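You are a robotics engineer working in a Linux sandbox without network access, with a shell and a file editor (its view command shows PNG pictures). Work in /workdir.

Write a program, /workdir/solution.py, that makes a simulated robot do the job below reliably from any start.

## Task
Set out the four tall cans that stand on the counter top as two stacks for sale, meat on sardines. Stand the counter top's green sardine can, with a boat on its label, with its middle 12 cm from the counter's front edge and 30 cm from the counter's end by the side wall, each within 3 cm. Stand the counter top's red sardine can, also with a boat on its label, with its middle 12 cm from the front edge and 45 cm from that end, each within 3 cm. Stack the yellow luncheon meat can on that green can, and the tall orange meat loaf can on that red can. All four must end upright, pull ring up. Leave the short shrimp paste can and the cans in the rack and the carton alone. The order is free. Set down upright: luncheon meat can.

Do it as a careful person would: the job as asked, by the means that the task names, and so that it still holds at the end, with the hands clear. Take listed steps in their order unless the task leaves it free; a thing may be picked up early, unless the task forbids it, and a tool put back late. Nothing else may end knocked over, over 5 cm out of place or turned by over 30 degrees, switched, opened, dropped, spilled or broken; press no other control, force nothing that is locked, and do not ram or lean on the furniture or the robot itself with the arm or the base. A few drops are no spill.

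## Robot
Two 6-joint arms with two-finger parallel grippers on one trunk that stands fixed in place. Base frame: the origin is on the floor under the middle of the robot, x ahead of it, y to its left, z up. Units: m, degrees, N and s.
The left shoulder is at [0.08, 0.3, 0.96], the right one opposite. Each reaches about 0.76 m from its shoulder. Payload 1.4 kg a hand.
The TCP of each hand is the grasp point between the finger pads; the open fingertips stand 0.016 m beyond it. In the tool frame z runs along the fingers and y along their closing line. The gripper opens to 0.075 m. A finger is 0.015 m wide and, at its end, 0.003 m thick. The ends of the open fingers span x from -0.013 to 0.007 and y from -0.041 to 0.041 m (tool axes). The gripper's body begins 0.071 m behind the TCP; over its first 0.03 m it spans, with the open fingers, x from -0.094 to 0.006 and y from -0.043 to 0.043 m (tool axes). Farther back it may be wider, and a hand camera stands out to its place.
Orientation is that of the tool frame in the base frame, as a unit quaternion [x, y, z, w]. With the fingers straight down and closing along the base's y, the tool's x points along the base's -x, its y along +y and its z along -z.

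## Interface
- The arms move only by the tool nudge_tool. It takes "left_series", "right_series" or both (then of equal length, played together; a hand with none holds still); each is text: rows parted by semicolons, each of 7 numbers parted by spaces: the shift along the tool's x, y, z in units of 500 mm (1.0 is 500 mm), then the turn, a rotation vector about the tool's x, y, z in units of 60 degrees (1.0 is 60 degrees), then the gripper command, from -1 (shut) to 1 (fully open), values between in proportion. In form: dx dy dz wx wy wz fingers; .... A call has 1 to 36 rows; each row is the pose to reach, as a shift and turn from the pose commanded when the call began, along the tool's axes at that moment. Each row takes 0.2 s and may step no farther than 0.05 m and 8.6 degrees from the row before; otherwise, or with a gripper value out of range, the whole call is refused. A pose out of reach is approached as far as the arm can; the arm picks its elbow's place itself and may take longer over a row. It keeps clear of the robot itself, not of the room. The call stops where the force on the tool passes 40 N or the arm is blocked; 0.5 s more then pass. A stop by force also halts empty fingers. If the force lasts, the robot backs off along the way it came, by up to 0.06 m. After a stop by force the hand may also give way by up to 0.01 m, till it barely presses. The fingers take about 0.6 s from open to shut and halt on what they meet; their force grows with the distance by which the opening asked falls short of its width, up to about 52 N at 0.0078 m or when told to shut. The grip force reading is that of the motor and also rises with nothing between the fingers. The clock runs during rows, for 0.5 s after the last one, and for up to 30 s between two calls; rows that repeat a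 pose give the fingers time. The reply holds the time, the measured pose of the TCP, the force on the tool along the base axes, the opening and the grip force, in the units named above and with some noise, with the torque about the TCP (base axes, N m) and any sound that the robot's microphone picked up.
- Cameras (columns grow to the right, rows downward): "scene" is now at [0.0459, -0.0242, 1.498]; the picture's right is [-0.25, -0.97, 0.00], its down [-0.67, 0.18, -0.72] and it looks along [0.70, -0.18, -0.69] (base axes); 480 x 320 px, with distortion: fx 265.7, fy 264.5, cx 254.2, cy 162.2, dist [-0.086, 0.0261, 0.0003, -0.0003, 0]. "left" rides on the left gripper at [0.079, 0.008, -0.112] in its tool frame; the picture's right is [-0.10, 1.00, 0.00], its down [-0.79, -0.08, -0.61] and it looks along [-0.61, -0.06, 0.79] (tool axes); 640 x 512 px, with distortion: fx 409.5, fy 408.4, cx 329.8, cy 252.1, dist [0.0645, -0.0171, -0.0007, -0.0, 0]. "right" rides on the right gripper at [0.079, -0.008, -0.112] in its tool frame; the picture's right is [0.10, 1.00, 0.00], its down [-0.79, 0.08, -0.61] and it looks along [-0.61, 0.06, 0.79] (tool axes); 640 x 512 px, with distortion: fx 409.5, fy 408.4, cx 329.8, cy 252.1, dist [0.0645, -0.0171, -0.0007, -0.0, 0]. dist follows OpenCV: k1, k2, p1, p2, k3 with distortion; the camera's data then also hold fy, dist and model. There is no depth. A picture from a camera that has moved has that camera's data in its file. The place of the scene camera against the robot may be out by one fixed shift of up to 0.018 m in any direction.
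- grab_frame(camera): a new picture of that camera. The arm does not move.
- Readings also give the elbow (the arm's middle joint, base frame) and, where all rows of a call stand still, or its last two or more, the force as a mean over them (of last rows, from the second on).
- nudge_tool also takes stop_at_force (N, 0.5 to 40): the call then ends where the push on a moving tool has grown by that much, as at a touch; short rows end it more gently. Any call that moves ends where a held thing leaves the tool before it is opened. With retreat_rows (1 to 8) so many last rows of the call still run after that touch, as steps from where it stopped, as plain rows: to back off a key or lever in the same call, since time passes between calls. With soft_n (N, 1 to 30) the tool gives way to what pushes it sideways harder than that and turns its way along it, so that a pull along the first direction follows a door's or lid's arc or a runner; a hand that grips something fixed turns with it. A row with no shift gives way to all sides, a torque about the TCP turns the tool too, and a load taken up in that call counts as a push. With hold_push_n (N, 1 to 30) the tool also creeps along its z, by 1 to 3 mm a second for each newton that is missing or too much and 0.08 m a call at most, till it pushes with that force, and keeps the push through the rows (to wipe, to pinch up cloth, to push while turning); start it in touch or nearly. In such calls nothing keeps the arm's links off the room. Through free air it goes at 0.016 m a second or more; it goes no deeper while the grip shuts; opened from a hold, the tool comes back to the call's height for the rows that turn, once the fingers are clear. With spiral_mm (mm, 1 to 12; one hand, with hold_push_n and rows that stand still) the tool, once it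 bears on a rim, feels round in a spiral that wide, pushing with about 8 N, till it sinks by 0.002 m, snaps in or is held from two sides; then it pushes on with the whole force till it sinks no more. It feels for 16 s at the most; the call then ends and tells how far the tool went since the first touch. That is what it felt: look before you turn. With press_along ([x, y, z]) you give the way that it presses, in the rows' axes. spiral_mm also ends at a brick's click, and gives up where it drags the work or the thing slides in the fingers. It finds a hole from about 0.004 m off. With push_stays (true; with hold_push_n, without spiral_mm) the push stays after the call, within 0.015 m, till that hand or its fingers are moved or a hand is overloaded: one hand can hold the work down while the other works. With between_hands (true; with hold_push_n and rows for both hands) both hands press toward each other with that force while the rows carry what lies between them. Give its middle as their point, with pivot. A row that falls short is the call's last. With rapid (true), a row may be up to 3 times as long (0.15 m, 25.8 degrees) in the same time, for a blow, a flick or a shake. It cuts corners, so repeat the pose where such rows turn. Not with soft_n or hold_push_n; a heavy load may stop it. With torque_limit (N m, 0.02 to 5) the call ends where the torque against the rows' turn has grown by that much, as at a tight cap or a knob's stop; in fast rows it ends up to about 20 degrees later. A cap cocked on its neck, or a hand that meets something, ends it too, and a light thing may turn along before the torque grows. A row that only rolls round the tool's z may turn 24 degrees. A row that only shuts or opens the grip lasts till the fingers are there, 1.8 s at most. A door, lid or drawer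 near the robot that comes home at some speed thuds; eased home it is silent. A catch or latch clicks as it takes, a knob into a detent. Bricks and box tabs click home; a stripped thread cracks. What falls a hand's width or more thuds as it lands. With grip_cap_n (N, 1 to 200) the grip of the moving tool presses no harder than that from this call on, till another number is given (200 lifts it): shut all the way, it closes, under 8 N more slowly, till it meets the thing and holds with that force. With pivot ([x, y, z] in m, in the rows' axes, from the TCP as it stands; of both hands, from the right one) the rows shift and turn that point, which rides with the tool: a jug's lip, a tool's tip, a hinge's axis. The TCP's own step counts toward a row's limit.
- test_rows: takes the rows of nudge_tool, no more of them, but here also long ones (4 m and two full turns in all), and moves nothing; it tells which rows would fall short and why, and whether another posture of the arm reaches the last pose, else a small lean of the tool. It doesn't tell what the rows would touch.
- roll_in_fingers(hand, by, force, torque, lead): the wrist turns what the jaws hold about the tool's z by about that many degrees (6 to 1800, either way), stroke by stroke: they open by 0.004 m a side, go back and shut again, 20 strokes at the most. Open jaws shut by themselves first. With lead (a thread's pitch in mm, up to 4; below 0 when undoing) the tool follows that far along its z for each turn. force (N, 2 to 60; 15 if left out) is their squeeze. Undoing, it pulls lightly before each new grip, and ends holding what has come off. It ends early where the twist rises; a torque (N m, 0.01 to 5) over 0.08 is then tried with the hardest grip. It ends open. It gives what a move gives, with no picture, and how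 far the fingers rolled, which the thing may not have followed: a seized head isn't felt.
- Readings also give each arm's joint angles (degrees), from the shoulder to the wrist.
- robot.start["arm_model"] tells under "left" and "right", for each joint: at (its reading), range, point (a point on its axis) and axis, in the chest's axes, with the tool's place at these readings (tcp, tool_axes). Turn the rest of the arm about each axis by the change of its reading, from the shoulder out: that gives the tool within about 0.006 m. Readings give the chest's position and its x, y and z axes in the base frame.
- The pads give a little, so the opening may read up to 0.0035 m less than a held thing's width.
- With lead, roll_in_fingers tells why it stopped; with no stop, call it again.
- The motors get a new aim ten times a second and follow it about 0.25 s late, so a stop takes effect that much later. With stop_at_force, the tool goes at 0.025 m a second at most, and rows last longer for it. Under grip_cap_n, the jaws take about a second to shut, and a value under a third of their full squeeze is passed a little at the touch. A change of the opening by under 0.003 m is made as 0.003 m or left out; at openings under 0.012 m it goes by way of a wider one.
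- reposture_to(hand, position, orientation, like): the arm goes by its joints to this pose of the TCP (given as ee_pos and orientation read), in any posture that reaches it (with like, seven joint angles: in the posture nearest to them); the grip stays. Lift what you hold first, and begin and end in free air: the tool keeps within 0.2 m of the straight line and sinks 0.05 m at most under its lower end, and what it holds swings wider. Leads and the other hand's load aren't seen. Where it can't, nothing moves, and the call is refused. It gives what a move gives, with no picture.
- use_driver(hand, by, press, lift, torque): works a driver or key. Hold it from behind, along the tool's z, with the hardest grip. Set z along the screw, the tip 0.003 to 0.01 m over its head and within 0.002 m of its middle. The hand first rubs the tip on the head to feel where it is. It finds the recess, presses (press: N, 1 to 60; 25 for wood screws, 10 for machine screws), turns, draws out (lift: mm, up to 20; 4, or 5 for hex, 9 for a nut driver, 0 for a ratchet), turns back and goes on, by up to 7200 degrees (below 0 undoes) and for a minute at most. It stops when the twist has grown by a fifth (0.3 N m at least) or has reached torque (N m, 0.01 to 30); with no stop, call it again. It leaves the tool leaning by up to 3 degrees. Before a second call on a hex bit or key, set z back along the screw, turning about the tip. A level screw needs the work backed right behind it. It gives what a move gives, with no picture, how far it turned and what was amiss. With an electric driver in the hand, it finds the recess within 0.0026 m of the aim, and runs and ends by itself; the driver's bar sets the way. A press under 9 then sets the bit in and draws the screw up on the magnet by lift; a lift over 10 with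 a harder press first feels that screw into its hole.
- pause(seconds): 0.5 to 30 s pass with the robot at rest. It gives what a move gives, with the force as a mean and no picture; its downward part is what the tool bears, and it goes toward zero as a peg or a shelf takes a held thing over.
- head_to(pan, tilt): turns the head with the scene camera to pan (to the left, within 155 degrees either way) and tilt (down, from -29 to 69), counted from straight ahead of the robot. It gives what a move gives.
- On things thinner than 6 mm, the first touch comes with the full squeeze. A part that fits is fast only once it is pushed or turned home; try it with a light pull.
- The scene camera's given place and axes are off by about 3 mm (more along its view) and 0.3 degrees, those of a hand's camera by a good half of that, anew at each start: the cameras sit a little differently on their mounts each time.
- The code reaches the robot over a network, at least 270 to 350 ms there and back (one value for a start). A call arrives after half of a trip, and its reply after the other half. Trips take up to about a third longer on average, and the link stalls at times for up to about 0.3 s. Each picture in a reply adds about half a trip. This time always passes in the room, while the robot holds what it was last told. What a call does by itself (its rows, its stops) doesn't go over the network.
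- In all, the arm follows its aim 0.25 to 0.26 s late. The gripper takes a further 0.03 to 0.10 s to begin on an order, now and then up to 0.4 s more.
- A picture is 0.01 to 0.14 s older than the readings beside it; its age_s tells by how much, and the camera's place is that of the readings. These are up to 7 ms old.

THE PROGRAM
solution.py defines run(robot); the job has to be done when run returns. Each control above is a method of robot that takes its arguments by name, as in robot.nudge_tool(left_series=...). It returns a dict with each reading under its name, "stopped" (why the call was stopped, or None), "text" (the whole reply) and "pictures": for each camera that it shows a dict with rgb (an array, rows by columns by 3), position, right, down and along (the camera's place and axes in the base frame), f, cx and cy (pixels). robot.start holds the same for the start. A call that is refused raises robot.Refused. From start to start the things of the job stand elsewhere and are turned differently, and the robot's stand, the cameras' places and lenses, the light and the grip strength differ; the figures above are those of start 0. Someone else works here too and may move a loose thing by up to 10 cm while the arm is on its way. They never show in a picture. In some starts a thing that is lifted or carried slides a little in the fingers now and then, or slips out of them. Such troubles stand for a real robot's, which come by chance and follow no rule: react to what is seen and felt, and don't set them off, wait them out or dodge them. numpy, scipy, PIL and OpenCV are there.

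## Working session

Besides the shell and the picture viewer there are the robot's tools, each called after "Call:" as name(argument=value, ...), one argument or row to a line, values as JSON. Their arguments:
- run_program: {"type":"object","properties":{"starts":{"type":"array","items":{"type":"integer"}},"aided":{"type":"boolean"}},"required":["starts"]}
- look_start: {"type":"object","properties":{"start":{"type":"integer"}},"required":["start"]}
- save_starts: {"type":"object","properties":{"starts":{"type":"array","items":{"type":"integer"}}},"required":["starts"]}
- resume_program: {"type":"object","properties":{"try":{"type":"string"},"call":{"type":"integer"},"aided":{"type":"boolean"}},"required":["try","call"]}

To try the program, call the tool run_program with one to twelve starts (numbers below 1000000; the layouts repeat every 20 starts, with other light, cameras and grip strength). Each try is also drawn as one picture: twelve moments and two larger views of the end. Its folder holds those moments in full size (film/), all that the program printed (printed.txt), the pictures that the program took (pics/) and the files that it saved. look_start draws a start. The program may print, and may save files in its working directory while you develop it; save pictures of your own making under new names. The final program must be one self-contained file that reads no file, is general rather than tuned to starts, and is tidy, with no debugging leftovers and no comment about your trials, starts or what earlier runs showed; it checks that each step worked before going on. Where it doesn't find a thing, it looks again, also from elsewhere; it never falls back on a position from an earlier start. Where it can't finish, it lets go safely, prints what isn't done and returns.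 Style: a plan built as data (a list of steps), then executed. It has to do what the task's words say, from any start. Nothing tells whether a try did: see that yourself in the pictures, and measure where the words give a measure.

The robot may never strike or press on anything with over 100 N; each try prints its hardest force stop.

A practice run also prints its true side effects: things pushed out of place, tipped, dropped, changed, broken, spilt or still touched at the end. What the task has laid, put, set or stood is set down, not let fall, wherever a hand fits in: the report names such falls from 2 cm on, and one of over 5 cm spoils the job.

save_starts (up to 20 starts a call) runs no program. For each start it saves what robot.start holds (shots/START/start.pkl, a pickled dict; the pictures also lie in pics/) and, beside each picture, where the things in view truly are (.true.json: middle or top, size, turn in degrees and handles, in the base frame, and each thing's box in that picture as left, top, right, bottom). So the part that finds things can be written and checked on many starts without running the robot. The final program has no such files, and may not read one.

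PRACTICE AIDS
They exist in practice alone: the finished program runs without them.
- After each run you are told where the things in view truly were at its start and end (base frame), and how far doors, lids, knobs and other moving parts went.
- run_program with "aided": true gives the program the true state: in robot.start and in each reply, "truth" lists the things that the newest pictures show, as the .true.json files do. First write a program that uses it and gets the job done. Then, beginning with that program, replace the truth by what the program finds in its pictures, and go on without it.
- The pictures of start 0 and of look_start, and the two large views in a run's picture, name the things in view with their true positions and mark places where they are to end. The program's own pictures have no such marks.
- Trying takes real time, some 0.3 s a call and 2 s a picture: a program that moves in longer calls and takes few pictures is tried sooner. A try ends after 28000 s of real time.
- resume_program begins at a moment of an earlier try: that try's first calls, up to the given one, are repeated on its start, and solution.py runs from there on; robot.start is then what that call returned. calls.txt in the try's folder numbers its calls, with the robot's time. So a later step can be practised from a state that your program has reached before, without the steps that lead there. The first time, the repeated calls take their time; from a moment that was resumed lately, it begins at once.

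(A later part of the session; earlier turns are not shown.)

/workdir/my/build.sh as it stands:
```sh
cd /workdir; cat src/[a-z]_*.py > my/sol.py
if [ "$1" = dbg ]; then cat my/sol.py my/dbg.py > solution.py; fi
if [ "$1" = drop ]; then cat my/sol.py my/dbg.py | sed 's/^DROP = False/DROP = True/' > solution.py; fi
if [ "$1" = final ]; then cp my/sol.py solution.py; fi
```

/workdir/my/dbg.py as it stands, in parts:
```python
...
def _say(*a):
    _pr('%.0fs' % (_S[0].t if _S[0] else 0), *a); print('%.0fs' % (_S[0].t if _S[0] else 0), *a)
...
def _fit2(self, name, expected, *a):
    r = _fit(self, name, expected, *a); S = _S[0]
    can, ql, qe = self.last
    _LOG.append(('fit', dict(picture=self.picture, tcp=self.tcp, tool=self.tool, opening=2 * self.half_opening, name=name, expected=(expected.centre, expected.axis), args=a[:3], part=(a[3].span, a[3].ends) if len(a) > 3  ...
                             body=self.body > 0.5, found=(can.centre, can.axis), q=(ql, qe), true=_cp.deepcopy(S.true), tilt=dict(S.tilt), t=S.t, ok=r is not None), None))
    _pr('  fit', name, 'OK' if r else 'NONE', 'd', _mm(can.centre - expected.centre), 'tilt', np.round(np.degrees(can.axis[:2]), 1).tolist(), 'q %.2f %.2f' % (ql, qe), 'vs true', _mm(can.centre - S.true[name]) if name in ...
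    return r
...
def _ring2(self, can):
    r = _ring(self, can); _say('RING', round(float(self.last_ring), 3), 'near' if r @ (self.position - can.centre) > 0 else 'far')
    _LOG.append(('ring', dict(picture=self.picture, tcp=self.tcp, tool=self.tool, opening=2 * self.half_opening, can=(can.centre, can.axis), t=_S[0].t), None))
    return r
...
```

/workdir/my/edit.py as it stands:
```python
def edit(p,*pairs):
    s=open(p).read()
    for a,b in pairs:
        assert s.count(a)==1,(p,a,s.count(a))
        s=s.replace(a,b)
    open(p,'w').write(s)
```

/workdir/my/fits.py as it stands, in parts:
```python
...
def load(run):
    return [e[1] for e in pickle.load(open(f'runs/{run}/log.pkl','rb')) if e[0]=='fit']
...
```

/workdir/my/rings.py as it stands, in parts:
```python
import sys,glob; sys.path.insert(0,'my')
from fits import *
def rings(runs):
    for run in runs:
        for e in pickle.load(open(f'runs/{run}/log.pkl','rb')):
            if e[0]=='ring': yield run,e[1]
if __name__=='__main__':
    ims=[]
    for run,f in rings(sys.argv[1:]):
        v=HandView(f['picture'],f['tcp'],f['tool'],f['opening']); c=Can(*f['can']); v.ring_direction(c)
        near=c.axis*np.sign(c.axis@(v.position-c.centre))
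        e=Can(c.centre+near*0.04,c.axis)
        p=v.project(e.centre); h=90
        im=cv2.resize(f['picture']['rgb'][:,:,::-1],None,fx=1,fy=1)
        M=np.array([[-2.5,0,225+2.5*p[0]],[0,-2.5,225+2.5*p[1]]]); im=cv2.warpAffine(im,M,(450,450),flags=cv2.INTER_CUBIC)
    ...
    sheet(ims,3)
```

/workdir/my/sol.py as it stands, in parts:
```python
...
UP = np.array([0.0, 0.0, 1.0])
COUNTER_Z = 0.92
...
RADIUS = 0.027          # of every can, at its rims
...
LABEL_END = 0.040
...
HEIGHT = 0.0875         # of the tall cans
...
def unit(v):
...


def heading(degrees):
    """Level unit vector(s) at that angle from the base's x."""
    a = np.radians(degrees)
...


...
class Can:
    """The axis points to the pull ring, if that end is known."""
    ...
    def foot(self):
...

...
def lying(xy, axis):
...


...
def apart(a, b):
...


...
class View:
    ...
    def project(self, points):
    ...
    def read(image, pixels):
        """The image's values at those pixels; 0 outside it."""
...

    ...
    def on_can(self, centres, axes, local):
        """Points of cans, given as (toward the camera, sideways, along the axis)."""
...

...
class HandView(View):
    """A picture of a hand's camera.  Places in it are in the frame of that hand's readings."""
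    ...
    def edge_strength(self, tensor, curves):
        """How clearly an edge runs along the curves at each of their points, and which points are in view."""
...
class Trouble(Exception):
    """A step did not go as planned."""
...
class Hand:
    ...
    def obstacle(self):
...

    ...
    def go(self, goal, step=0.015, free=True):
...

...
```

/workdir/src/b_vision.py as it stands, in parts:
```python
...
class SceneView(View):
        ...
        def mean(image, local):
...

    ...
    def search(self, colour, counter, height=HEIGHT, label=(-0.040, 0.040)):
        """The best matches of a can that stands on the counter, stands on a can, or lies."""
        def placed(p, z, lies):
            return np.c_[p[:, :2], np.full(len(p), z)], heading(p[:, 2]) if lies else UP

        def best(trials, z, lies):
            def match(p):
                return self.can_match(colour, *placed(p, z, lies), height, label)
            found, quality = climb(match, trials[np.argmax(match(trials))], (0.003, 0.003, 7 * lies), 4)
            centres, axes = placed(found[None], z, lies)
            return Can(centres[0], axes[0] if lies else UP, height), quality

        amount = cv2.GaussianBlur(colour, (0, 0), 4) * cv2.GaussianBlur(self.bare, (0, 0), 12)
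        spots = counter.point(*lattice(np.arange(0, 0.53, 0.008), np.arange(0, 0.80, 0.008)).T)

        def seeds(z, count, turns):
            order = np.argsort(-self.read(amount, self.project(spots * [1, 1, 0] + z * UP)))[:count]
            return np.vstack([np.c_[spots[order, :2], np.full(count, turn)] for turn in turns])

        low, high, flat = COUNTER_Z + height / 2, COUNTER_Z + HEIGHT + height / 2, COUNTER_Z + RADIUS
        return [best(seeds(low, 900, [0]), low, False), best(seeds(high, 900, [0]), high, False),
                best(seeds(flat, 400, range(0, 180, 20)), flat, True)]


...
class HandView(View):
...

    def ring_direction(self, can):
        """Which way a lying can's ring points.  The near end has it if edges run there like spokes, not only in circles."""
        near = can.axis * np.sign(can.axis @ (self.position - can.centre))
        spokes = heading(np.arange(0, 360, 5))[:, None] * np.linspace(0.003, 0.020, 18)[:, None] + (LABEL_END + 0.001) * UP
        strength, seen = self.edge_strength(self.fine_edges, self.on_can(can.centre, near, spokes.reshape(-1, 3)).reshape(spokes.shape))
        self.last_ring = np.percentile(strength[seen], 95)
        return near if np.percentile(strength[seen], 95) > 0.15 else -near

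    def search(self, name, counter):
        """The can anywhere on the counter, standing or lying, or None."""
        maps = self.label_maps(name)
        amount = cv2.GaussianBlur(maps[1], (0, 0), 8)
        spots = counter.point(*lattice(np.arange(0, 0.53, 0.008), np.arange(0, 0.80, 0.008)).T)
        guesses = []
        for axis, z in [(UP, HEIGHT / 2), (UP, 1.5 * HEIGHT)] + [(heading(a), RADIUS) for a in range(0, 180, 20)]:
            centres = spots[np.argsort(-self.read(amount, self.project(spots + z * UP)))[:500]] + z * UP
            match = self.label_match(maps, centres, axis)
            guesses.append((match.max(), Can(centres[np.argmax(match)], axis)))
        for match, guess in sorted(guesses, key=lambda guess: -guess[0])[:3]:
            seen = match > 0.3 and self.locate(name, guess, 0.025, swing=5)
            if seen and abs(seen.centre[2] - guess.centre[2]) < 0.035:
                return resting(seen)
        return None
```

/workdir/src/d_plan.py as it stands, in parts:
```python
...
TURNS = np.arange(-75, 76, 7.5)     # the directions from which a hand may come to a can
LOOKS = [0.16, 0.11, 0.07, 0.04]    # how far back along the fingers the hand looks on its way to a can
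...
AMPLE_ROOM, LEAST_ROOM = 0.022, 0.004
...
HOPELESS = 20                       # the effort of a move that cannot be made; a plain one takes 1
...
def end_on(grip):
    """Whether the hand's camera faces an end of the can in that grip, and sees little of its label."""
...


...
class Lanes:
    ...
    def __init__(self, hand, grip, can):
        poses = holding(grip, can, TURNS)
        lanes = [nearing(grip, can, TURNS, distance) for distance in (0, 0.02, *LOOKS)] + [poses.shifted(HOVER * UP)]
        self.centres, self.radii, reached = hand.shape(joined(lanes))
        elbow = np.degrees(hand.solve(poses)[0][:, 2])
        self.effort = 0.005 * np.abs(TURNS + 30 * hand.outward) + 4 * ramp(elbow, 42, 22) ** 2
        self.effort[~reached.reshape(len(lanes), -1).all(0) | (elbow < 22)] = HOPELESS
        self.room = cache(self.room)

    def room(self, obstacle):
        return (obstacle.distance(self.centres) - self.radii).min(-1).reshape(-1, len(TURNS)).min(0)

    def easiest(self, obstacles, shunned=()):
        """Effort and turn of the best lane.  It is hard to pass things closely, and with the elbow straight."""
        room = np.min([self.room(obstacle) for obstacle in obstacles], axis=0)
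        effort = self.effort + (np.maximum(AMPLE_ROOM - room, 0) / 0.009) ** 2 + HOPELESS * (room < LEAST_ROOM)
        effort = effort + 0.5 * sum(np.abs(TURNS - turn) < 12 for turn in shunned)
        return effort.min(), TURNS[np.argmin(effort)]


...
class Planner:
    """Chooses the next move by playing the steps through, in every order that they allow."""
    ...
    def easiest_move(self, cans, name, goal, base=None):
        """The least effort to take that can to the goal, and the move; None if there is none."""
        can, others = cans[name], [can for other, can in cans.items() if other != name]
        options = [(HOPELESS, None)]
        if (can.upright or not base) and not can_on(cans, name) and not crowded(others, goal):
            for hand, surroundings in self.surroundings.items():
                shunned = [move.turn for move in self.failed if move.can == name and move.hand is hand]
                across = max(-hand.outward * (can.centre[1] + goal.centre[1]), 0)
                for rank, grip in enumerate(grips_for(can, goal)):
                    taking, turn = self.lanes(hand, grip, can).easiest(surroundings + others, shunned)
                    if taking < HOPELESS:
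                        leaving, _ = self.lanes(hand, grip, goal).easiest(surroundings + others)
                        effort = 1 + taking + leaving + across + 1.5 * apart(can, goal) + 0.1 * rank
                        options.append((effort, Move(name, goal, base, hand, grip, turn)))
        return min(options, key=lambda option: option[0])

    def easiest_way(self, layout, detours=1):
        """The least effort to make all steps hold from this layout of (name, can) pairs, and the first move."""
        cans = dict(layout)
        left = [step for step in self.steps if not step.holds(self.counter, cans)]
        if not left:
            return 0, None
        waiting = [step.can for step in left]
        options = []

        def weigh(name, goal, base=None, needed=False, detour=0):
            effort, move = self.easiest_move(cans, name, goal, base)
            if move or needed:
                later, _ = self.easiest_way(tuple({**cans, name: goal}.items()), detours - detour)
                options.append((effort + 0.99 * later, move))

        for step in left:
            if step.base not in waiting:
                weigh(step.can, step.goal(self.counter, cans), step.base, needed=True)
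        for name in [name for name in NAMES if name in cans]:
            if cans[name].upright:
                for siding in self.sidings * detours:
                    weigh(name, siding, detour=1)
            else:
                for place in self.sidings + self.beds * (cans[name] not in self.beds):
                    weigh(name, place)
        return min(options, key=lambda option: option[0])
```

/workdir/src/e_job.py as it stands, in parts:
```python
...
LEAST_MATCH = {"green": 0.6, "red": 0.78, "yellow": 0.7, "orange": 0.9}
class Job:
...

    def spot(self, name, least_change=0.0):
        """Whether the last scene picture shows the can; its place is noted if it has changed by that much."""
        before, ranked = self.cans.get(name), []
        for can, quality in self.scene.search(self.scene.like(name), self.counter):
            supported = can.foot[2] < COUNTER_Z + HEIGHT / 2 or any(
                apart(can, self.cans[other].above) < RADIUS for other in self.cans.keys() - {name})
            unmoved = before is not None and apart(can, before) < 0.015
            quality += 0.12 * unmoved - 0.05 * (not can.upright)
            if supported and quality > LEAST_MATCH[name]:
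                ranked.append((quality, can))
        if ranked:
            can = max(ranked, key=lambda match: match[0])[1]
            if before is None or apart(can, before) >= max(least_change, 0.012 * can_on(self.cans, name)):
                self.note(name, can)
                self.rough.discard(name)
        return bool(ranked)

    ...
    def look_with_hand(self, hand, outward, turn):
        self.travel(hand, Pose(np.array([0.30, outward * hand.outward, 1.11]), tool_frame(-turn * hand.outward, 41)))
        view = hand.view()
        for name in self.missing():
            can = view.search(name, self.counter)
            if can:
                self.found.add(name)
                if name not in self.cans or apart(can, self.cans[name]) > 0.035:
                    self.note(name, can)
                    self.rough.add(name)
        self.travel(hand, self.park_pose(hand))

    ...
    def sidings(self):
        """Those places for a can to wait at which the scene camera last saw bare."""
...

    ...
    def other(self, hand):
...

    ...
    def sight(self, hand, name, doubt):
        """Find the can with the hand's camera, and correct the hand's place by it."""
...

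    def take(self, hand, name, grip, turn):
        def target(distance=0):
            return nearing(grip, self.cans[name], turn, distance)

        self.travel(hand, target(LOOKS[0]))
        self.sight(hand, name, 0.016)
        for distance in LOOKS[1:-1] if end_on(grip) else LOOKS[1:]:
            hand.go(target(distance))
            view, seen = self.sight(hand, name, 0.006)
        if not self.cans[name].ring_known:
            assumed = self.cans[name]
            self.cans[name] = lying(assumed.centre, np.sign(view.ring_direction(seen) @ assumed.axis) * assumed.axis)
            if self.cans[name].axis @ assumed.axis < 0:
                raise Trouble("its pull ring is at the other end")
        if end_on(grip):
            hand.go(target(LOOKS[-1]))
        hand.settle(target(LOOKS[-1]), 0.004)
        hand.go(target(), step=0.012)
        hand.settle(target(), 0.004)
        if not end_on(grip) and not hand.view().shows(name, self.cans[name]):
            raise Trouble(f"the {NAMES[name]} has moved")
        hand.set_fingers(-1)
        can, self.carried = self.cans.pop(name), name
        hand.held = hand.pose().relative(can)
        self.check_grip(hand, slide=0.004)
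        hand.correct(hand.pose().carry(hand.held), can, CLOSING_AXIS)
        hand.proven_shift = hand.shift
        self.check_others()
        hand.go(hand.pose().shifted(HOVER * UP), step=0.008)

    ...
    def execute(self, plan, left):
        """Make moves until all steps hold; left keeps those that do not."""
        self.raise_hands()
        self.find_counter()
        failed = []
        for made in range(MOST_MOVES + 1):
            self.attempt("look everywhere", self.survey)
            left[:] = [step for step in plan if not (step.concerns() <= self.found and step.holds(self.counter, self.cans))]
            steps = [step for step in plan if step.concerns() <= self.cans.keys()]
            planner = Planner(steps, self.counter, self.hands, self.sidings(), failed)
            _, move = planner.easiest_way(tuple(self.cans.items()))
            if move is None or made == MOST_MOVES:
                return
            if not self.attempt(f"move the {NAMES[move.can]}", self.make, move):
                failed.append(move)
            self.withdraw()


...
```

```bash
cd /workdir; cat > my/t_ring.py <<'EOF'
import sys,pickle; sys.path.insert(0,'my')
from sol import *
from rings import rings
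def measures(v,c):
    near=c.axis*np.sign(c.axis@(v.position-c.centre)); out=[]
    spokes = heading(np.arange(0, 360, 5))[:, None] * np.linspace(0.003, 0.017, 15)[:, None] + (LABEL_END + 0.001) * UP
    pts=v.on_can(c.centre, near, spokes.reshape(-1, 3)).reshape(spokes.shape)
    for T in (v.fine_edges,v.coarse_edges):
        s,seen=v.edge_strength(T,pts); out+=[np.percentile(s[seen],q) for q in (90,97)]
    px=v.project(pts); rgb=np.log(v.read(cv2.GaussianBlur(v.rgb,(0,0),1.5),px)+0.03); warm=rgb[...,0]-rgb[...,2]
    out+=list(np.percentile(warm[seen],[10,50,90]))
    return np.round(out,3)
if __name__=='__main__':
  for run,f in rings(sys.argv[1:]):
    v=HandView(f['picture'],f['tcp'],f['tool'],f['opening']); c=Can(*f['can']); print(run,measures(v,c))
  for run in sys.argv[1:]:
    for f in [e[1] for e in pickle.load(open(f'runs/{run}/log.pkl','rb')) if e[0]=='fit']:
        c=Can(*f['found'])
        if not c.upright and f['ok'] and f['opening']>0.07 and f['q'][1]>0.2:
            v=HandView(f['picture'],f['tcp'],f['tool'],f['opening']); v.body=f['body'].astype(np.float32)
            d=v.position-c.centre
            if abs(unit(d)@c.axis)>0.6: print(run,int(f['t']),f['name'],'%.2f %.2f'%(np.linalg.norm(d),unit(d)@c.axis),measures(v,c))
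EOF
python3 my/t_ring.py 013_start34 014_start8 014_start11
```

```text
013_start34 [0.  0.1 0.  0.1 0.4 0.5 0.5]
014_start8 [0.1 0.2 0.1 0.2 0.  0.  0.1]
014_start11 [0.1 0.1 0.1 0.2 0.1 0.3 0.4]
013_start34 429 orange 0.30 -0.86 [0.1 0.1 0.1 0.1 0.5 0.6 0.6]
013_start34 432 orange 0.25 -0.90 [0.  0.1 0.  0.1 0.5 0.6 0.6]
013_start34 436 orange 0.21 -0.91 [0.  0.1 0.  0.1 0.4 0.5 0.5]
013_start34 515 orange 0.30 -0.84 [0.  0.1 0.  0.1 0.5 0.5 0.6]
013_start34 520 orange 0.25 -0.91 [0.  0.1 0.  0.1 0.4 0.5 0.6]
013_start34 524 orange 0.21 -0.94 [0.1 0.1 0.1 0.1 0.4 0.5 0.5]Traceback (most recent call last):
  File "/workdir/my/t_ring.py", line 22, in <module>
    if abs(unit(d)@c.axis)>0.6: print(run,int(f['t']),f['name'],'%.2f %.2f'%(np.linalg.norm(d),unit(d)@c.axis),measures(v,c))
                                                                                                               ~~~~~~~~^^^^^
  File "/workdir/my/t_ring.py", line 9, in measures
    s,seen=v.edge_strength(T,pts); out+=[np.percentile(s[seen],q) for q in (90,97)]
                                         ~~~~~~~~~~~~~^^^^^^^^^^^
    return _quantile_unchecked(
        a, q, axis, out, overwrite_input, method, keepdims, weights)
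    return _ureduce(a,
                    func=_quantile_ureduce_func,
    ...<5 lines>...
                    overwrite_input=overwrite_input,
                    method=method)
    r = func(a, **kwargs)
    result = _quantile(arr,
                       quantiles=q,
    ...<2 lines>...
                       out=out,
                       weights=wgt)
    slices_having_nans = np.isnan(arr[-1, ...])
                                  ~~~^^^^^^^^^
IndexError: index -1 is out of bounds for axis 0 with size 0
```

```bash
cd /workdir; sed -i 's/return np.round(out,3)/return " ".join("%.3f"%x for x in out)+" seen %.2f"%seen.mean()/; s/s,seen=v.edge_strength(T,pts); /s,seen=v.edge_strength(T,pts); seen.flat[0]=True; /' my/t_ring.py; python3 my/t_ring.py 013_start34 014_start8 014_start11
```

```text
013_start34 0.042 0.072 0.045 0.070 0.441 0.512 0.538 seen 1.00
014_start8 0.105 0.230 0.103 0.249 0.023 0.027 0.079 seen 1.00
014_start11 0.067 0.123 0.091 0.151 0.120 0.327 0.384 seen 1.00
013_start34 429 orange 0.30 -0.86 0.050 0.086 0.050 0.084 0.506 0.560 0.582 seen 1.00
013_start34 432 orange 0.25 -0.90 0.046 0.076 0.046 0.071 0.485 0.550 0.574 seen 1.00
013_start34 436 orange 0.21 -0.91 0.042 0.072 0.045 0.070 0.441 0.512 0.538 seen 1.00
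013_start34 515 orange 0.30 -0.84 0.043 0.071 0.038 0.053 0.499 0.545 0.569 seen 1.00
013_start34 520 orange 0.25 -0.91 0.047 0.085 0.045 0.072 0.446 0.521 0.551 seen 1.00
013_start34 524 orange 0.21 -0.94 0.051 0.077 0.052 0.077 0.409 0.499 0.530 seen 1.00
014_start8 280 orange 0.30 -0.76 0.042 0.042 0.039 0.039 0.519 0.519 0.519 seen 0.00
014_start8 284 orange 0.25 -0.81 -0.024 -0.024 -0.003 -0.003 0.535 0.535 0.535 seen 0.00
014_start8 307 orange 0.30 -0.77 0.076 0.076 0.068 0.068 0.700 0.700 0.700 seen 0.00
014_start8 311 orange 0.25 -0.80 -0.054 -0.054 0.014 0.014 0.473 0.473 0.473 seen 0.00
014_start8 335 orange 0.31 -0.77 -0.038 -0.038 -0.100 -0.100 0.658 0.658 0.658 seen 0.00
014_start8 339 orange 0.25 -0.80 -0.054 -0.054 -0.011 -0.011 0.426 0.426 0.426 seen 0.00
014_start8 363 orange 0.31 -0.77 -0.082 -0.082 -0.149 -0.149 0.669 0.669 0.669 seen 0.00
014_start8 367 orange 0.25 -0.81 -0.017 -0.017 0.007 0.007 0.442 0.442 0.442 seen 0.00
014_start8 458 orange 0.30 -0.72 -0.287 -0.287 -0.177 -0.177 0.267 0.267 0.267 seen 0.00
014_start8 462 orange 0.25 -0.80 0.225 0.391 0.299 0.406 0.032 0.049 0.402 seen 0.53
014_start8 465 orange 0.21 -0.84 0.117 0.236 0.128 0.264 0.025 0.032 0.375 seen 0.49
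014_start8 488 orange 0.30 0.72 0.027 0.044 0.001 0.015 0.468 0.492 0.502 seen 0.03
014_start8 492 orange 0.25 0.78 0.410 0.525 0.469 0.560 -0.014 0.061 0.393 seen 0.55
014_start8 495 orange 0.21 0.82 0.137 0.250 0.150 0.278 0.023 0.041 0.379 seen 0.60
014_start8 540 orange 0.31 0.73 0.136 0.245 0.185 0.316 0.249 0.380 0.552 seen 1.00
014_start8 641 green 0.31 -0.86 0.151 0.240 0.209 0.306 0.410 0.543 0.606 seen 1.00
014_start8 644 green 0.24 -0.90 0.120 0.200 0.178 0.254 0.393 0.517 0.598 seen 1.00
014_start8 677 green 0.31 -0.87 0.130 0.198 0.185 0.275 0.406 0.543 0.617 seen 1.00
014_start8 681 green 0.24 -0.90 0.110 0.167 0.171 0.238 0.388 0.516 0.599 seen 1.00
014_start11 309 yellow 0.31 -0.85 0.121 0.316 0.152 0.361 0.118 0.276 0.404 seen 1.00
014_start11 312 yellow 0.25 -0.89 0.104 0.285 0.136 0.349 0.123 0.298 0.389 seen 1.00
014_start11 315 yellow 0.21 -0.92 0.067 0.123 0.091 0.151 0.120 0.327 0.384 seen 1.00
014_start11 354 yellow 0.30 -0.84 0.123 0.300 0.150 0.351 0.103 0.284 0.411 seen 1.00
014_start11 358 yellow 0.25 -0.88 0.075 0.245 0.112 0.262 0.093 0.295 0.388 seen 1.00
014_start11 361 yellow 0.21 -0.92 0.051 0.102 0.069 0.124 0.123 0.337 0.397 seen 1.00
```

```bash
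cd /workdir; cat > /tmp/e1.py <<'EOF'
import sys; sys.path.insert(0,'my')
from edit import edit
s=open('src/b_vision.py').read()
a=s.index('    def ring_direction'); b=s.index('    def search(self, name, counter)')
s=s[:a]+'''    def ring_direction(self, can):
        """Which way a lying can's ring points; None if the near end is hidden.  A bottom's edges only run in circles."""
        near = can.axis * np.sign(can.axis @ (self.position - can.centre))
        spokes = heading(np.arange(0, 360, 5))[:, None] * np.linspace(0.003, 0.017, 15)[:, None] + LABEL_END * UP
        points = self.on_can(can.centre, near, spokes.reshape(-1, 3)).reshape(spokes.shape)
        strength, seen = self.edge_strength(self.coarse_edges, points)
        if seen.mean() < 0.9:
            return None
        self.last_ring = np.percentile(strength[seen], 97)
        return near if np.percentile(strength[seen], 97) > 0.15 else -near

'''+s[b:]
open('src/b_vision.py','w').write(s)
edit('src/b_vision.py',('seeds(flat, 400, range(0, 180, 20))','seeds(flat, 1200, range(0, 180, 20))'))
edit('src/d_plan.py',
('''        self.room = cache(self.room)

    def room(self, obstacle):
        return (obstacle.distance(self.centres) - self.radii).min(-1).reshape(-1, len(TURNS)).min(0)

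    def easiest(self, obstacles, shunned=()):
        """Effort and turn of the best lane.  It is hard to pass things closely, and with the elbow straight."""
        room = np.min([self.room(obstacle) for obstacle in obstacles], axis=0)
        effort = self.effort + (np.maximum(AMPLE_ROOM - room, 0) / 0.009) ** 2 + HOPELESS * (room < LEAST_ROOM)
        effort = effort + 0.5 * sum(np.abs(TURNS - turn) < 12 for turn in shunned)
        return effort.min(), TURNS[np.argmin(effort)]
''','''        self.upright, self.hindrance = can.upright, cache(self.hindrance)

    def hindrance(self, obstacle):
        """The effort that it takes to pass the obstacle in each lane; where a can lies is known less well."""
        room = (obstacle.distance(self.centres) - self.radii).min(-1).reshape(-1, len(TURNS)).min(0)
        if isinstance(obstacle, Can) and not (self.upright and obstacle.upright):
            room = room - 0.008
        return (np.maximum(AMPLE_ROOM - room, 0) / 0.009) ** 2 + HOPELESS * (room < LEAST_ROOM)

    def easiest(self, obstacles, shunned=()):
        """Effort and turn of the best lane.  It is hard to pass things closely, and with the elbow straight."""
        effort = self.effort + sum(self.hindrance(obstacle) for obstacle in obstacles)
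        effort = effort + 0.5 * sum(np.abs(TURNS - turn) < 12 for turn in shunned)
        return effort.min(), TURNS[np.argmin(effort)]
'''),
('def easiest_way(self, layout, detours=1):','def easiest_way(self, layout, detours):'),
('for siding in self.sidings * detours:','for siding in self.sidings * (detours > 0):'),
('''        return min(options, key=lambda option: option[0])


''' if False else '''                    weigh(name, place)
        return min(options, key=lambda option: option[0])
''','''                    weigh(name, place)
        return min(options, key=lambda option: option[0])

    def next_move(self, cans):
        """The first move of the easiest way that sets one can aside, or two if one is not enough."""
        effort, move = self.easiest_way(tuple(cans.items()), 1)
        return move if effort < HOPELESS else self.easiest_way(tuple(cans.items()), 2)[1]
'''))
edit('src/e_job.py',
('''    def spot(self, name, least_change=0.0):''','''    def possible(self, name, can):
        """Whether the can could rest there: on the counter or on another can, and not where the short can is."""
        others = [other for key, other in self.cans.items() if key != name]
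        supported = can.foot[2] < COUNTER_Z + HEIGHT / 2 or any(apart(can, other.above) < RADIUS for other in others)
        core = np.linspace(can.foot, can.top, 5)
        return supported and not ("short" in self.cans and self.cans["short"].distance(core).min() < RADIUS / 3)

    def spot(self, name, least_change=0.0):'''),
('''            supported = can.foot[2] < COUNTER_Z + HEIGHT / 2 or any(
                apart(can, self.cans[other].above) < RADIUS for other in self.cans.keys() - {name})
''',''),
('if supported and quality > LEAST_MATCH[name]:','if quality > LEAST_MATCH[name] and self.possible(name, can):'),
('''            if can:
                self.found.add(name)''','''            if can and self.possible(name, can):
                self.found.add(name)'''),
('''    def take(self, hand, name, grip, turn):''','''    def find_ring(self, name, view, seen):
        """Make sure that the ring of a lying can is at the end where it was taken to be."""
        assumed, direction = self.cans[name], view.ring_direction(seen)
        if direction is None:
            raise Trouble("its end is hidden")
        self.cans[name] = lying(assumed.centre, np.sign(direction @ assumed.axis) * assumed.axis)
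        if direction @ assumed.axis < 0:
            raise Trouble("its pull ring is at the other end")

    def take(self, hand, name, grip, turn):'''),
('''        for distance in LOOKS[1:-1] if end_on(grip) else LOOKS[1:]:
            hand.go(target(distance))
            view, seen = self.sight(hand, name, 0.006)
        if not self.cans[name].ring_known:
            assumed = self.cans[name]
            self.cans[name] = lying(assumed.centre, np.sign(view.ring_direction(seen) @ assumed.axis) * assumed.axis)
            if self.cans[name].axis @ assumed.axis < 0:
                raise Trouble("its pull ring is at the other end")
        if end_on(grip):
            hand.go(target(LOOKS[-1]))
''','''        hand.go(target(LOOKS[1]))
        view, seen = self.sight(hand, name, 0.006)
        if not self.cans[name].ring_known:
            self.find_ring(name, view, seen)
        for distance in LOOKS[2:]:
            hand.go(target(distance))
            if not end_on(grip):
                self.sight(hand, name, 0.006)
'''),
('''            planner = Planner(steps, self.counter, self.hands, self.sidings(), failed)
            _, move = planner.easiest_way(tuple(self.cans.items()))
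''','''            move = Planner(steps, self.counter, self.hands, self.sidings(), failed).next_move(self.cans)
'''))
edit('my/dbg.py',("_say('RING', round(float(self.last_ring), 3), 'near' if","_say('RING', round(float(getattr(self, 'last_ring', -1)), 3), 'hidden' if r is None else 'near' if"))
EOF
python3 /tmp/e1.py; cat my/t_plan.py; cat my/t_plan2.py
```

```text
import sys,time,json; sys.path.insert(0,'my')
from t_lanes import *
def play(J,s):
    o='%2d'%s; t0=time.time()
    sid=[J.counter.place(*p) for p in SIDINGS]
    for n in range(12):
        P=Planner(PLAN,J.counter,J.hands,sid,[]); e,m=P.easiest_way(tuple(J.cans.items()))
        if m is None: break
        ob=P.surroundings[m.hand]+[c for k,c in J.cans.items() if k!=m.can]
        L=P.lanes(m.hand,m.grip,J.cans[m.can]); room=np.min([L.room(x) for x in ob],0)[list(TURNS).index(m.turn)]
        e1=P.easiest_move(J.cans,m.can,m.goal,m.base)[0]
        o+='| %s%s%s %s p%2.0f az%3.0f r%2.0f e%.1f'%(m.can[0].upper(),'>(%.2f %.2f)'%J.counter.measure(m.goal.centre) if m.goal in sid+P.beds else '','' if m.goal.upright else 'LIE%.0f'%np.degrees(np.arctan2(m.goal.axis[1],m.goal.axis[0])),m.hand.side[0],np.degrees(np.arctan2(-m.grip.axis[0],-m.grip.axis[2])),m.turn,room*1000,e1)
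        J.cans[m.can]=m.goal
    print(o,'left %.1f'%e,'%.0fs'%(time.time()-t0),flush=True)
if __name__=='__main__':
  for s in (map(int,sys.argv[1:]) if len(sys.argv)>1 else range(20)): play(setup(s),s)
import sys; sys.path.insert(0,'my')
from t_plan import *
for k in range(int(sys.argv[1]),int(sys.argv[2])):
    rng=np.random.default_rng(k); s=rng.integers(20); J=setup(s)
    for st in PLAN[:2]: J.cans[st.can]=st.goal(J.counter,J.cans)
    name=rng.choice(['yellow','orange']); other='yellow' if name=='orange' else 'orange'
    if rng.random()<0.5: J.cans[other]=J.cans['green' if other=='yellow' else 'red'].above
    p0=J.cans.pop(name).centre
    while True:
        a=rng.uniform(-180,180); c=lying(p0+rng.normal(0,0.05,3)-[0.03,0,0],heading(a))
        if min(x.distance(np.linspace(c.foot,c.top,5)).min() for x in J.cans.values())>RADIUS: break
    J.cans[name]=c; print('%s at %.2f %.2f h%4.0f '%(name[0],*J.counter.measure(c.centre),a),end=''); play(J,s)
```

```bash
cd /workdir; python3 - <<'EOF'
import sys; sys.path.insert(0,'my')
from edit import edit
edit('my/t_plan.py',("e,m=P.easiest_way(tuple(J.cans.items()))","m=P.next_move(J.cans); e=P.easiest_way(tuple(J.cans.items()),1)[0]"),
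("room=np.min([L.room(x) for x in ob],0)","room=np.min([(x.distance(L.centres)-L.radii).min(-1).reshape(-1,len(TURNS)).min(0) for x in ob],0)"),
("'| %s%s%s %s p%2.0f az%3.0f r%2.0f e%.1f'","'|%s%s%s %s%.0f %.0f r%.0f e%.1f'"),("'>(%.2f %.2f)'","'>%.2f,%.2f'"))
EOF
sh my/build.sh; export OMP_NUM_THREADS=1 OPENBLAS_NUM_THREADS=1; (python3 my/t_plan.py > /tmp/p1.txt &  timeout 550 python3 my/t_plan2.py 0 10 > /tmp/p2.txt; wait); cat /tmp/p1.txt /tmp/p2.txt
```

```text
 0|O>0.12,0.30 r62 52 r15 e2.4|R>0.12,0.45 l55 -30 r23 e1.2|O l55 -30 r24 e1.3|G>0.12,0.30 r55 30 r23 e1.2|Y r55 52 r18 e1.6 left 0.0 13s
 1|O>0.12,0.30 r55 30 r16 e2.0|R>0.12,0.45 l55 -30 r23 e1.1|O l55 -30 r24 e1.3|G>0.12,0.30 r55 30 r23 e1.1|Y r55 75 r23 e1.5 left 0.0 13s
 2|O>0.12,0.30 r55 30 r23 e1.3|R>0.12,0.45 l55 -30 r23 e1.2|O r55 30 r24 e1.3|G>0.12,0.30 r55 30 r23 e1.2|Y r55 68 r18 e1.7 left 0.0 14s
 3|R>0.12,0.45 l55 -30 r23 e1.2|G>0.12,0.30 r55 30 r23 e1.2|O l55 -68 r23 e1.4|Y r55 75 r18 e1.7 left 0.0 10s
 4|R>0.12,0.45 l55 -30 r23 e1.2|G>0.12,0.30 r55 30 r23 e1.2|O l55 -60 r23 e1.4|Y r47 52 r19 e1.6 left 0.0 10s
 5|G>0.12,0.30 r55 30 r23 e1.2|O>0.10,0.21 r55 22 r21 e1.4|Y l55 -60 r21 e1.5|R>0.12,0.45 l55 -30 r23 e1.2|O r55 30 r24 e1.4 left 0.0 11s
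 6|R>0.12,0.45 l55 -30 r23 e1.2|G>0.12,0.30 r55 30 r23 e1.2|O l55 -52 r23 e1.4|Y r62 52 r15 e2.1 left 0.0 9s
 7|R>0.12,0.45 l55 -30 r23 e1.2|O r47 60 r16 e2.3|G>0.12,0.30 r55 30 r23 e1.2|Y r55 68 r23 e1.4 left 0.0 9s
 8|R>0.12,0.45 l55 -30 r23 e1.2|G>0.12,0.30 r55 38 r23 e1.2|O l55 -68 r23 e1.4|Y r55 68 r17 e1.7 left 0.0 10s
 9|R>0.12,0.45 l55 -30 r23 e1.2|G>0.12,0.30 r55 30 r23 e1.2|Y r55 68 r23 e1.4|O l55 -68 r17 e1.7 left 0.0 9s
10|R>0.12,0.45 l55 -30 r23 e1.1|G>0.12,0.30 r55 30 r23 e1.2|O l55 -68 r19 e1.5|Y r55 75 r18 e1.6 left 0.0 12s
11|Y>0.12,0.45 l55 -30 r23 e1.3|G>0.12,0.30 r55 30 r23 e1.2|Y l55 -30 r24 e1.3|R>0.12,0.45 l55 -30 r23 e1.2|O l55 -60 r21 e1.4 left 0.0 13s
12|R>0.12,0.45 l55 -30 r23 e1.1|G>0.12,0.30 r55 30 r23 e1.2|Y r55 68 r19 e1.6|O l47 -45 r17 e1.9 left 0.0 10s
13|G>0.12,0.30 r55 30 r23 e1.2|R>0.12,0.45 l55 -30 r23 e1.2|O l55 -75 r16 e1.8|Y r47 52 r15 e2.2 left 0.0 11s
14|O>0.12,0.30 r55 30 r22 e1.3|R>0.12,0.45 l55 -30 r23 e1.2|O l55 -30 r24 e1.3|G>0.12,0.30 r55 30 r23 e1.2|Y r55 68 r20 e1.5 left 0.0 14s
15|G>0.12,0.30 r55 30 r23 e1.2|R>0.12,0.45 l55 -30 r23 e1.2|O l55 -52 r23 e1.4|Y r55 52 r23 e1.4 left 0.0 11s
16|O>0.12,0.30 r55 30 r18 e1.4|R>0.12,0.45 l55 -30 r23 e1.2|O r55 30 r24 e1.3|G>0.12,0.30 r55 30 r23 e1.2|Y r47 45 r17 e1.8 left 0.0 19s
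17|R>0.12,0.45 l55 -30 r23 e1.2|G>0.12,0.30 r55 38 r22 e1.2|Y r55 75 r15 e2.1|O l55 -68 r12 e2.7 left 0.0 9s
18|Y>0.12,0.45 l55 -22 r22 e1.3|G>0.12,0.30 r55 30 r23 e1.2|Y l55 -30 r24 e1.3|R>0.12,0.45 l55 -30 r23 e1.2|O l55 -60 r23 e1.4 left 0.0 11s
19|R>0.12,0.45 l55 -30 r23 e1.2|G>0.12,0.30 r55 45 r23 e1.3|Y r55 52 r23 e1.4|O l55 -52 r23 e1.4 left 0.0 9s
o at 0.21 0.42 h-165 17|R>0.10,0.54 l55 -30 r24 e1.1|O>0.19,0.62LIE110 l-45 8 r15 e2.8|R>0.12,0.45 l55 -30 r30 e1.1|O>0.19,0.62 l55 -8 r12 e2.4|O l55 -30 r23 e1.3 left 0.0 38s
o at 0.24 0.47 h 118  9|Y r55 68 r23 e1.4|O>0.10,0.54LIE110 l-45 0 r19 e3.1|O>0.10,0.54 l55 0 r16 e1.6|O l55 -30 r24 e1.2 left 0.0 28s
y at 0.25 0.33 h-112 16|G>0.10,0.54 l55 -30 r24 e1.4|Y>0.10,0.21LIE-110 r-45 15 r11 e3.7|Y>0.10,0.21 r55 8 r12 e2.4|G>0.12,0.30 l55 -30 r24 e1.5|Y r55 30 r24 e1.2 left 0.0 23s
y at 0.18 0.30 h 108 16|G>0.12,0.62 r62 15 r20 e3.1|Y>0.12,0.13LIE-90 r122 -22 r5 e6.3|G>0.12,0.30 l55 -30 r24 e1.5|Y>0.12,0.13 r55 15 r7 e3.7|Y r55 30 r24 e1.3 left 0.0 31s
o at 0.27 0.45 h 145 14|Y r55 68 r20 e1.5|O>0.10,0.54LIE110 l-45 0 r20 e1.9|O>0.10,0.54 l55 0 r16 e1.6|O l55 -30 r24 e1.2 left 0.0 23s
o at 0.22 0.50 h   6 13|R>0.10,0.21 r55 30 r24 e1.4|O>0.10,0.54LIE-110 l122 -8 r14 e3.4|O>0.12,0.62 l62 15 r7 e4.3|Y l55 -52 r21 e1.6|R>0.12,0.45 r55 30 r24 e1.4|O l55 -30 r24 e1.3 left 0.0 37s
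o at 0.21 0.50 h -47  8|R>0.10,0.21 r55 30 r24 e1.4|O>0.12,0.62LIE-90 l122 8 r14 e3.5|O>0.12,0.62 l62 15 r7 e4.2|R>0.12,0.45 r55 30 r24 e1.4|O l55 -30 r24 e1.3 left 0.0 21s
o at 0.29 0.42 h-178 18|R>0.10,0.21 r55 30 r24 e1.4|Y l47 -60 r21 e1.8|O>0.10,0.54LIE110 l-45 8 r15 e2.4|O>0.10,0.54 l55 0 r16 e1.6|R>0.12,0.45 r55 30 r24 e1.5|O l55 -30 r24 e1.2 left 0.0 31s
y at 0.19 0.19 h -65 14|G>0.10,0.54 l55 -30 r24 e1.4|Y>0.19,0.13LIE90 r135 8 r15 e2.5|O r62 75 r15 e2.9|Y>0.12,0.13 r62 -15 r7 e4.2|G>0.12,0.30 l55 -30 r24 e1.4|Y r55 30 r24 e1.3 left 0.0 34s
o at 0.25 0.50 h  37  8|R>0.10,0.21 r55 30 r24 e1.4|O>0.12,0.62LIE-90 l122 -8 r14 e3.5|O>0.12,0.62 l62 15 r7 e4.2|R>0.12,0.45 r55 30 r24 e1.4|O l55 -30 r24 e1.3 left 0.0 20s
```

```bash
cd /workdir; sh my/build.sh drop
```

```text
(no output)
```

Call:
run_program(
  starts=[3,8,11,15],
  aided=true,
)

```text
start 3: the program ran to its end; ended at 478 s after 208 calls; force stops 0; side effects: luncheon top b4 tipped; luncheon top b4 was dropped, not set down; picture: runs/015_start3/film.png
truly, at the start (base frame, m): boat-label sardine can middle [0.537, -0.115, 0.964], turned 22.0 degrees; boat-label sardine can middle [0.534, 0.229, 0.964], turned -143.0 degrees; luncheon meat can middle [0.574, 0.001, 0.964], turned -26.0 degrees; meat loaf can middle [0.587, 0.106, 0.964], turned -63.0 degrees; card drawer middle [0.498, 0.582, 0.848], slid to 0.0 (shut 0.0, open 0.28); price card middle [0.68, -0.2, 0.92], turned -82.0 degrees; sardine carton front flap middle [0.643, 0.55, 0.983], turned to 248.0 degrees (shut 0.0, open 252.0); cloth drawer middle [0.498, 0.009, 0.848], slid to 0.0 (shut 0.0, open 0.28)
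truly, at the end (base frame, m): boat-label sardine can middle [0.464, -0.013, 0.964], turned 22.0 degrees; counter top top [0.62, 0.3, 0.92], turned -90.0 degrees; boat-label sardine can middle [0.462, 0.123, 0.964], turned -135.0 degrees; luncheon meat can middle [0.555, -0.082, 0.947], turned 6.0 degrees; meat loaf can middle [0.462, 0.123, 1.051], turned -27.0 degrees; card drawer middle [0.498, 0.582, 0.848], slid to 0.0 (shut 0.0, open 0.28); sardine carton front flap middle [0.643, 0.55, 0.983], turned to 248.0 degrees (shut 0.0, open 252.0)
truly, parts that move: card drawer slides from 0 (shut) to 280 (open) mm: 0 at the start, 0 to 0 on the way, 0 at the end; sardine carton front flap turns from 0 (shut) to 252 (open) degrees: 248 at the start, 248 to 248 on the way, 248 at the end; cloth drawer slides from 0 (shut) to 280 (open) mm: 0 at the start, 0 to 0 on the way, 0 at the end; sardine carton right flap turns from 0 (shut) to 194 (open) degrees: 186 at the start, 186 to 186 on the way, 186 at the end
227s DROP yellow
Could not move the luncheon meat can: the luncheon meat can is not in the fingers.
Could not move the luncheon meat can: the right hand's camera does not see the luncheon meat can.
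Could not move the luncheon meat can: the right hand's camera does not see the luncheon meat can.
Could not move the luncheon meat can: the right hand's camera does not see the luncheon meat can.
Could not move the luncheon meat can: the right hand's camera does not see the luncheon meat can.
Could not move the luncheon meat can: the right hand's camera does not see the luncheon meat can.
Could not move the luncheon meat can: the right hand's camera does not see the luncheon meat can.
Could not move the luncheon meat can: the right hand's camera does not see the luncheon meat can.
Could not move the luncheon meat can: the right hand's camera does not see the luncheon meat can.
Could not move the luncheon meat can: the right hand's camera does not see the luncheon meat can.
Could not move the luncheon meat can: the right hand's camera does not see the luncheon meat can.
Could not move the luncheon meat can: the right hand's camera does not see the luncheon meat can.
Not done: stack the luncheon meat can on the green sardine can.
END t 477 green [6.0, 5.0] red [4.0, -9.0] y-g [91.0, -69.0, -17.0] o-r [0.0, 0.0, 87.0] [0, 0, 90, 0]

start 8: the program ran to its end; ended at 561 s after 264 calls; force stops 0; side effects: none; picture: runs/015_start8/film.png
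truly, at the start (base frame, m): boat-label sardine can middle [0.551, -0.139, 0.964], turned 2.0 degrees; counter top top [0.62, 0.25, 0.92], turned -90.0 degrees; boat-label sardine can middle [0.544, 0.185, 0.964], turned 136.0 degrees; luncheon meat can middle [0.577, -0.058, 0.964], turned -108.0 degrees; meat loaf can middle [0.581, 0.078, 0.964], turned 39.0 degrees; card drawer middle [0.498, 0.532, 0.848], slid to 0.0 (shut 0.0, open 0.28); sardine carton front flap middle [0.643, 0.5, 0.983], turned to 248.0 degrees (shut 0.0, open 252.0); cloth drawer middle [0.498, -0.041, 0.848], slid to 0.0 (shut 0.0, open 0.28)
truly, at the end (base frame, m): boat-label sardine can middle [0.465, -0.07, 0.964], turned -36.0 degrees; counter top top [0.62, 0.25, 0.92], turned -90.0 degrees; boat-label sardine can middle [0.466, 0.078, 0.964], turned 135.0 degrees; luncheon meat can middle [0.467, -0.071, 1.051], turned 127.0 degrees; meat loaf can middle [0.465, 0.076, 1.051], turned 77.0 degrees; card drawer middle [0.498, 0.532, 0.848], slid to 0.0 (shut 0.0, open 0.28); sardine carton front flap middle [0.643, 0.5, 0.983], turned to 248.0 degrees (shut 0.0, open 252.0); price card middle [0.68, -0.25, 0.92], turned -82.0 degrees
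truly, parts that move: card drawer slides from 0 (shut) to 280 (open) mm: 0 at the start, 0 to 0 on the way, 0 at the end; sardine carton front flap turns from 0 (shut) to 252 (open) degrees: 248 at the start, 248 to 248 on the way, 248 at the end; cloth drawer slides from 0 (shut) to 280 (open) mm: 0 at the start, 0 to 0 on the way, 0 at the end; sardine carton right flap turns from 0 (shut) to 194 (open) degrees: 186 at the start, 186 to 186 on the way, 186 at the end
159s DROP yellow
Could not move the luncheon meat can: the luncheon meat can is not in the fingers.
265s RING 0.1 far
Could not move the luncheon meat can: the right hand fell short of its aim.
Both stacks stand.
END t 561 green [7.0, -2.0] red [8.0, -4.0] y-g [2.0, -1.0, 87.0] o-r [-1.0, -2.0, 87.0] [0, 0, 0, 0]

start 11: the program ran to its end; ended at 528 s after 235 calls; force stops 0; side effects: none; picture: runs/015_start11/film.png
truly, at the start (base frame, m): boat-label sardine can middle [0.529, -0.16, 0.964], turned 77.0 degrees; counter top top [0.62, 0.25, 0.92], turned -90.0 degrees; boat-label sardine can middle [0.526, 0.181, 0.964], turned -74.0 degrees; luncheon meat can middle [0.565, -0.065, 0.964], turned 53.0 degrees; meat loaf can middle [0.584, 0.082, 0.964], turned -67.0 degrees; card drawer middle [0.498, 0.532, 0.848], slid to 0.0 (shut 0.0, open 0.28); sardine carton front flap middle [0.643, 0.5, 0.983], turned to 248.0 degrees (shut 0.0, open 252.0); cloth drawer middle [0.498, -0.041, 0.848], slid to 0.0 (shut 0.0, open 0.28)
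truly, at the end (base frame, m): boat-label sardine can middle [0.463, -0.067, 0.964], turned 76.0 degrees; counter top top [0.62, 0.25, 0.92], turned -90.0 degrees; boat-label sardine can middle [0.463, 0.077, 0.964], turned -74.0 degrees; luncheon meat can middle [0.462, -0.067, 1.051], turned 174.0 degrees; meat loaf can middle [0.463, 0.077, 1.051], turned -30.0 degrees; card drawer middle [0.498, 0.532, 0.848], slid to 0.0 (shut 0.0, open 0.28); sardine carton front flap middle [0.643, 0.5, 0.983], turned to 248.0 degrees (shut 0.0, open 252.0); price card middle [0.68, -0.25, 0.92], turned -82.0 degrees
truly, parts that move: card drawer slides from 0 (shut) to 280 (open) mm: 0 at the start, 0 to 0 on the way, 0 at the end; sardine carton front flap turns from 0 (shut) to 252 (open) degrees: 248 at the start, 248 to 248 on the way, 248 at the end; cloth drawer slides from 0 (shut) to 280 (open) mm: 0 at the start, 0 to 0 on the way, 0 at the end; sardine carton right flap turns from 0 (shut) to 194 (open) degrees: 186 at the start, 186 to 186 on the way, 186 at the end
153s DROP yellow
Could not move the luncheon meat can: the luncheon meat can is not in the fingers.
203s DROP yellow
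Could not move the luncheon meat can: the luncheon meat can is not in the fingers.
246s RING 0.073 far
Could not move the luncheon meat can: its pull ring is at the other end.
Both stacks stand.
END t 528 green [5.0, 1.0] red [5.0, -5.0] y-g [-1.0, 0.0, 87.0] o-r [0.0, 0.0, 87.0] [0, 0, 0, 0]

start 15: the program ran to its end; ended at 1015 s after 479 calls; force stops 0; side effects: none; picture: runs/015_start15/film.png
truly, at the start (base frame, m): boat-label sardine can middle [0.545, -0.135, 0.964], turned -126.0 degrees; counter top top [0.62, 0.25, 0.92], turned -90.0 degrees; boat-label sardine can middle [0.576, 0.173, 0.964], turned -15.0 degrees; luncheon meat can middle [0.6, -0.048, 0.964], turned -143.0 degrees; meat loaf can middle [0.599, 0.07, 0.964], turned 44.0 degrees; card drawer middle [0.498, 0.532, 0.848], slid to 0.0 (shut 0.0, open 0.28); sardine carton front flap middle [0.643, 0.5, 0.983], turned to 248.0 degrees (shut 0.0, open 252.0); cloth drawer middle [0.498, -0.041, 0.848], slid to 0.0 (shut 0.0, open 0.28)
truly, at the end (base frame, m): boat-label sardine can middle [0.585, 0.28, 0.964], turned 118.0 degrees; counter top top [0.62, 0.25, 0.92], turned -90.0 degrees; boat-label sardine can middle [0.464, 0.076, 0.964], turned -15.0 degrees; luncheon meat can middle [0.6, -0.048, 0.964], turned -143.0 degrees; meat loaf can middle [0.465, 0.077, 1.051], turned -169.0 degrees; card drawer middle [0.498, 0.532, 0.848], slid to 0.0 (shut 0.0, open 0.28); sardine carton front flap middle [0.643, 0.5, 0.983], turned to 248.0 degrees (shut 0.0, open 252.0)
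truly, parts that move: card drawer slides from 0 (shut) to 280 (open) mm: 0 at the start, 0 to 0 on the way, 0 at the end; sardine carton front flap turns from 0 (shut) to 252 (open) degrees: 248 at the start, 248 to 248 on the way, 248 at the end; cloth drawer slides from 0 (shut) to 280 (open) mm: 0 at the start, 0 to 0 on the way, 0 at the end; sardine carton right flap turns from 0 (shut) to 194 (open) degrees: 186 at the start, 186 to 186 on the way, 186 at the end
165s DROP orange
Could not move the meat loaf can: the meat loaf can is not in the fingers.
351s RING 0.214 near
Could not move the meat loaf can: its pull ring is at the other end.
Could not move the green sardine can: the left hand has no clear way.
Could not move the green sardine can: the left hand has no clear way.
Could not move the green sardine can: the left hand has no clear way.
Could not move the green sardine can: the left hand has no clear way.
Could not move the green sardine can: the left hand has no clear way.
Could not move the green sardine can: the left hand has no clear way.
Not done: stand the green sardine can 12 cm from the front edge and 30 cm from the end.
Not done: stack the luncheon meat can on the green sardine can.
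END t 1015 green [127.0, 348.0] red [6.0, -6.0] y-g [15.0, -328.0, 0.0] o-r [1.0, 1.0, 87.0] [0, 0, 0, 0]
```

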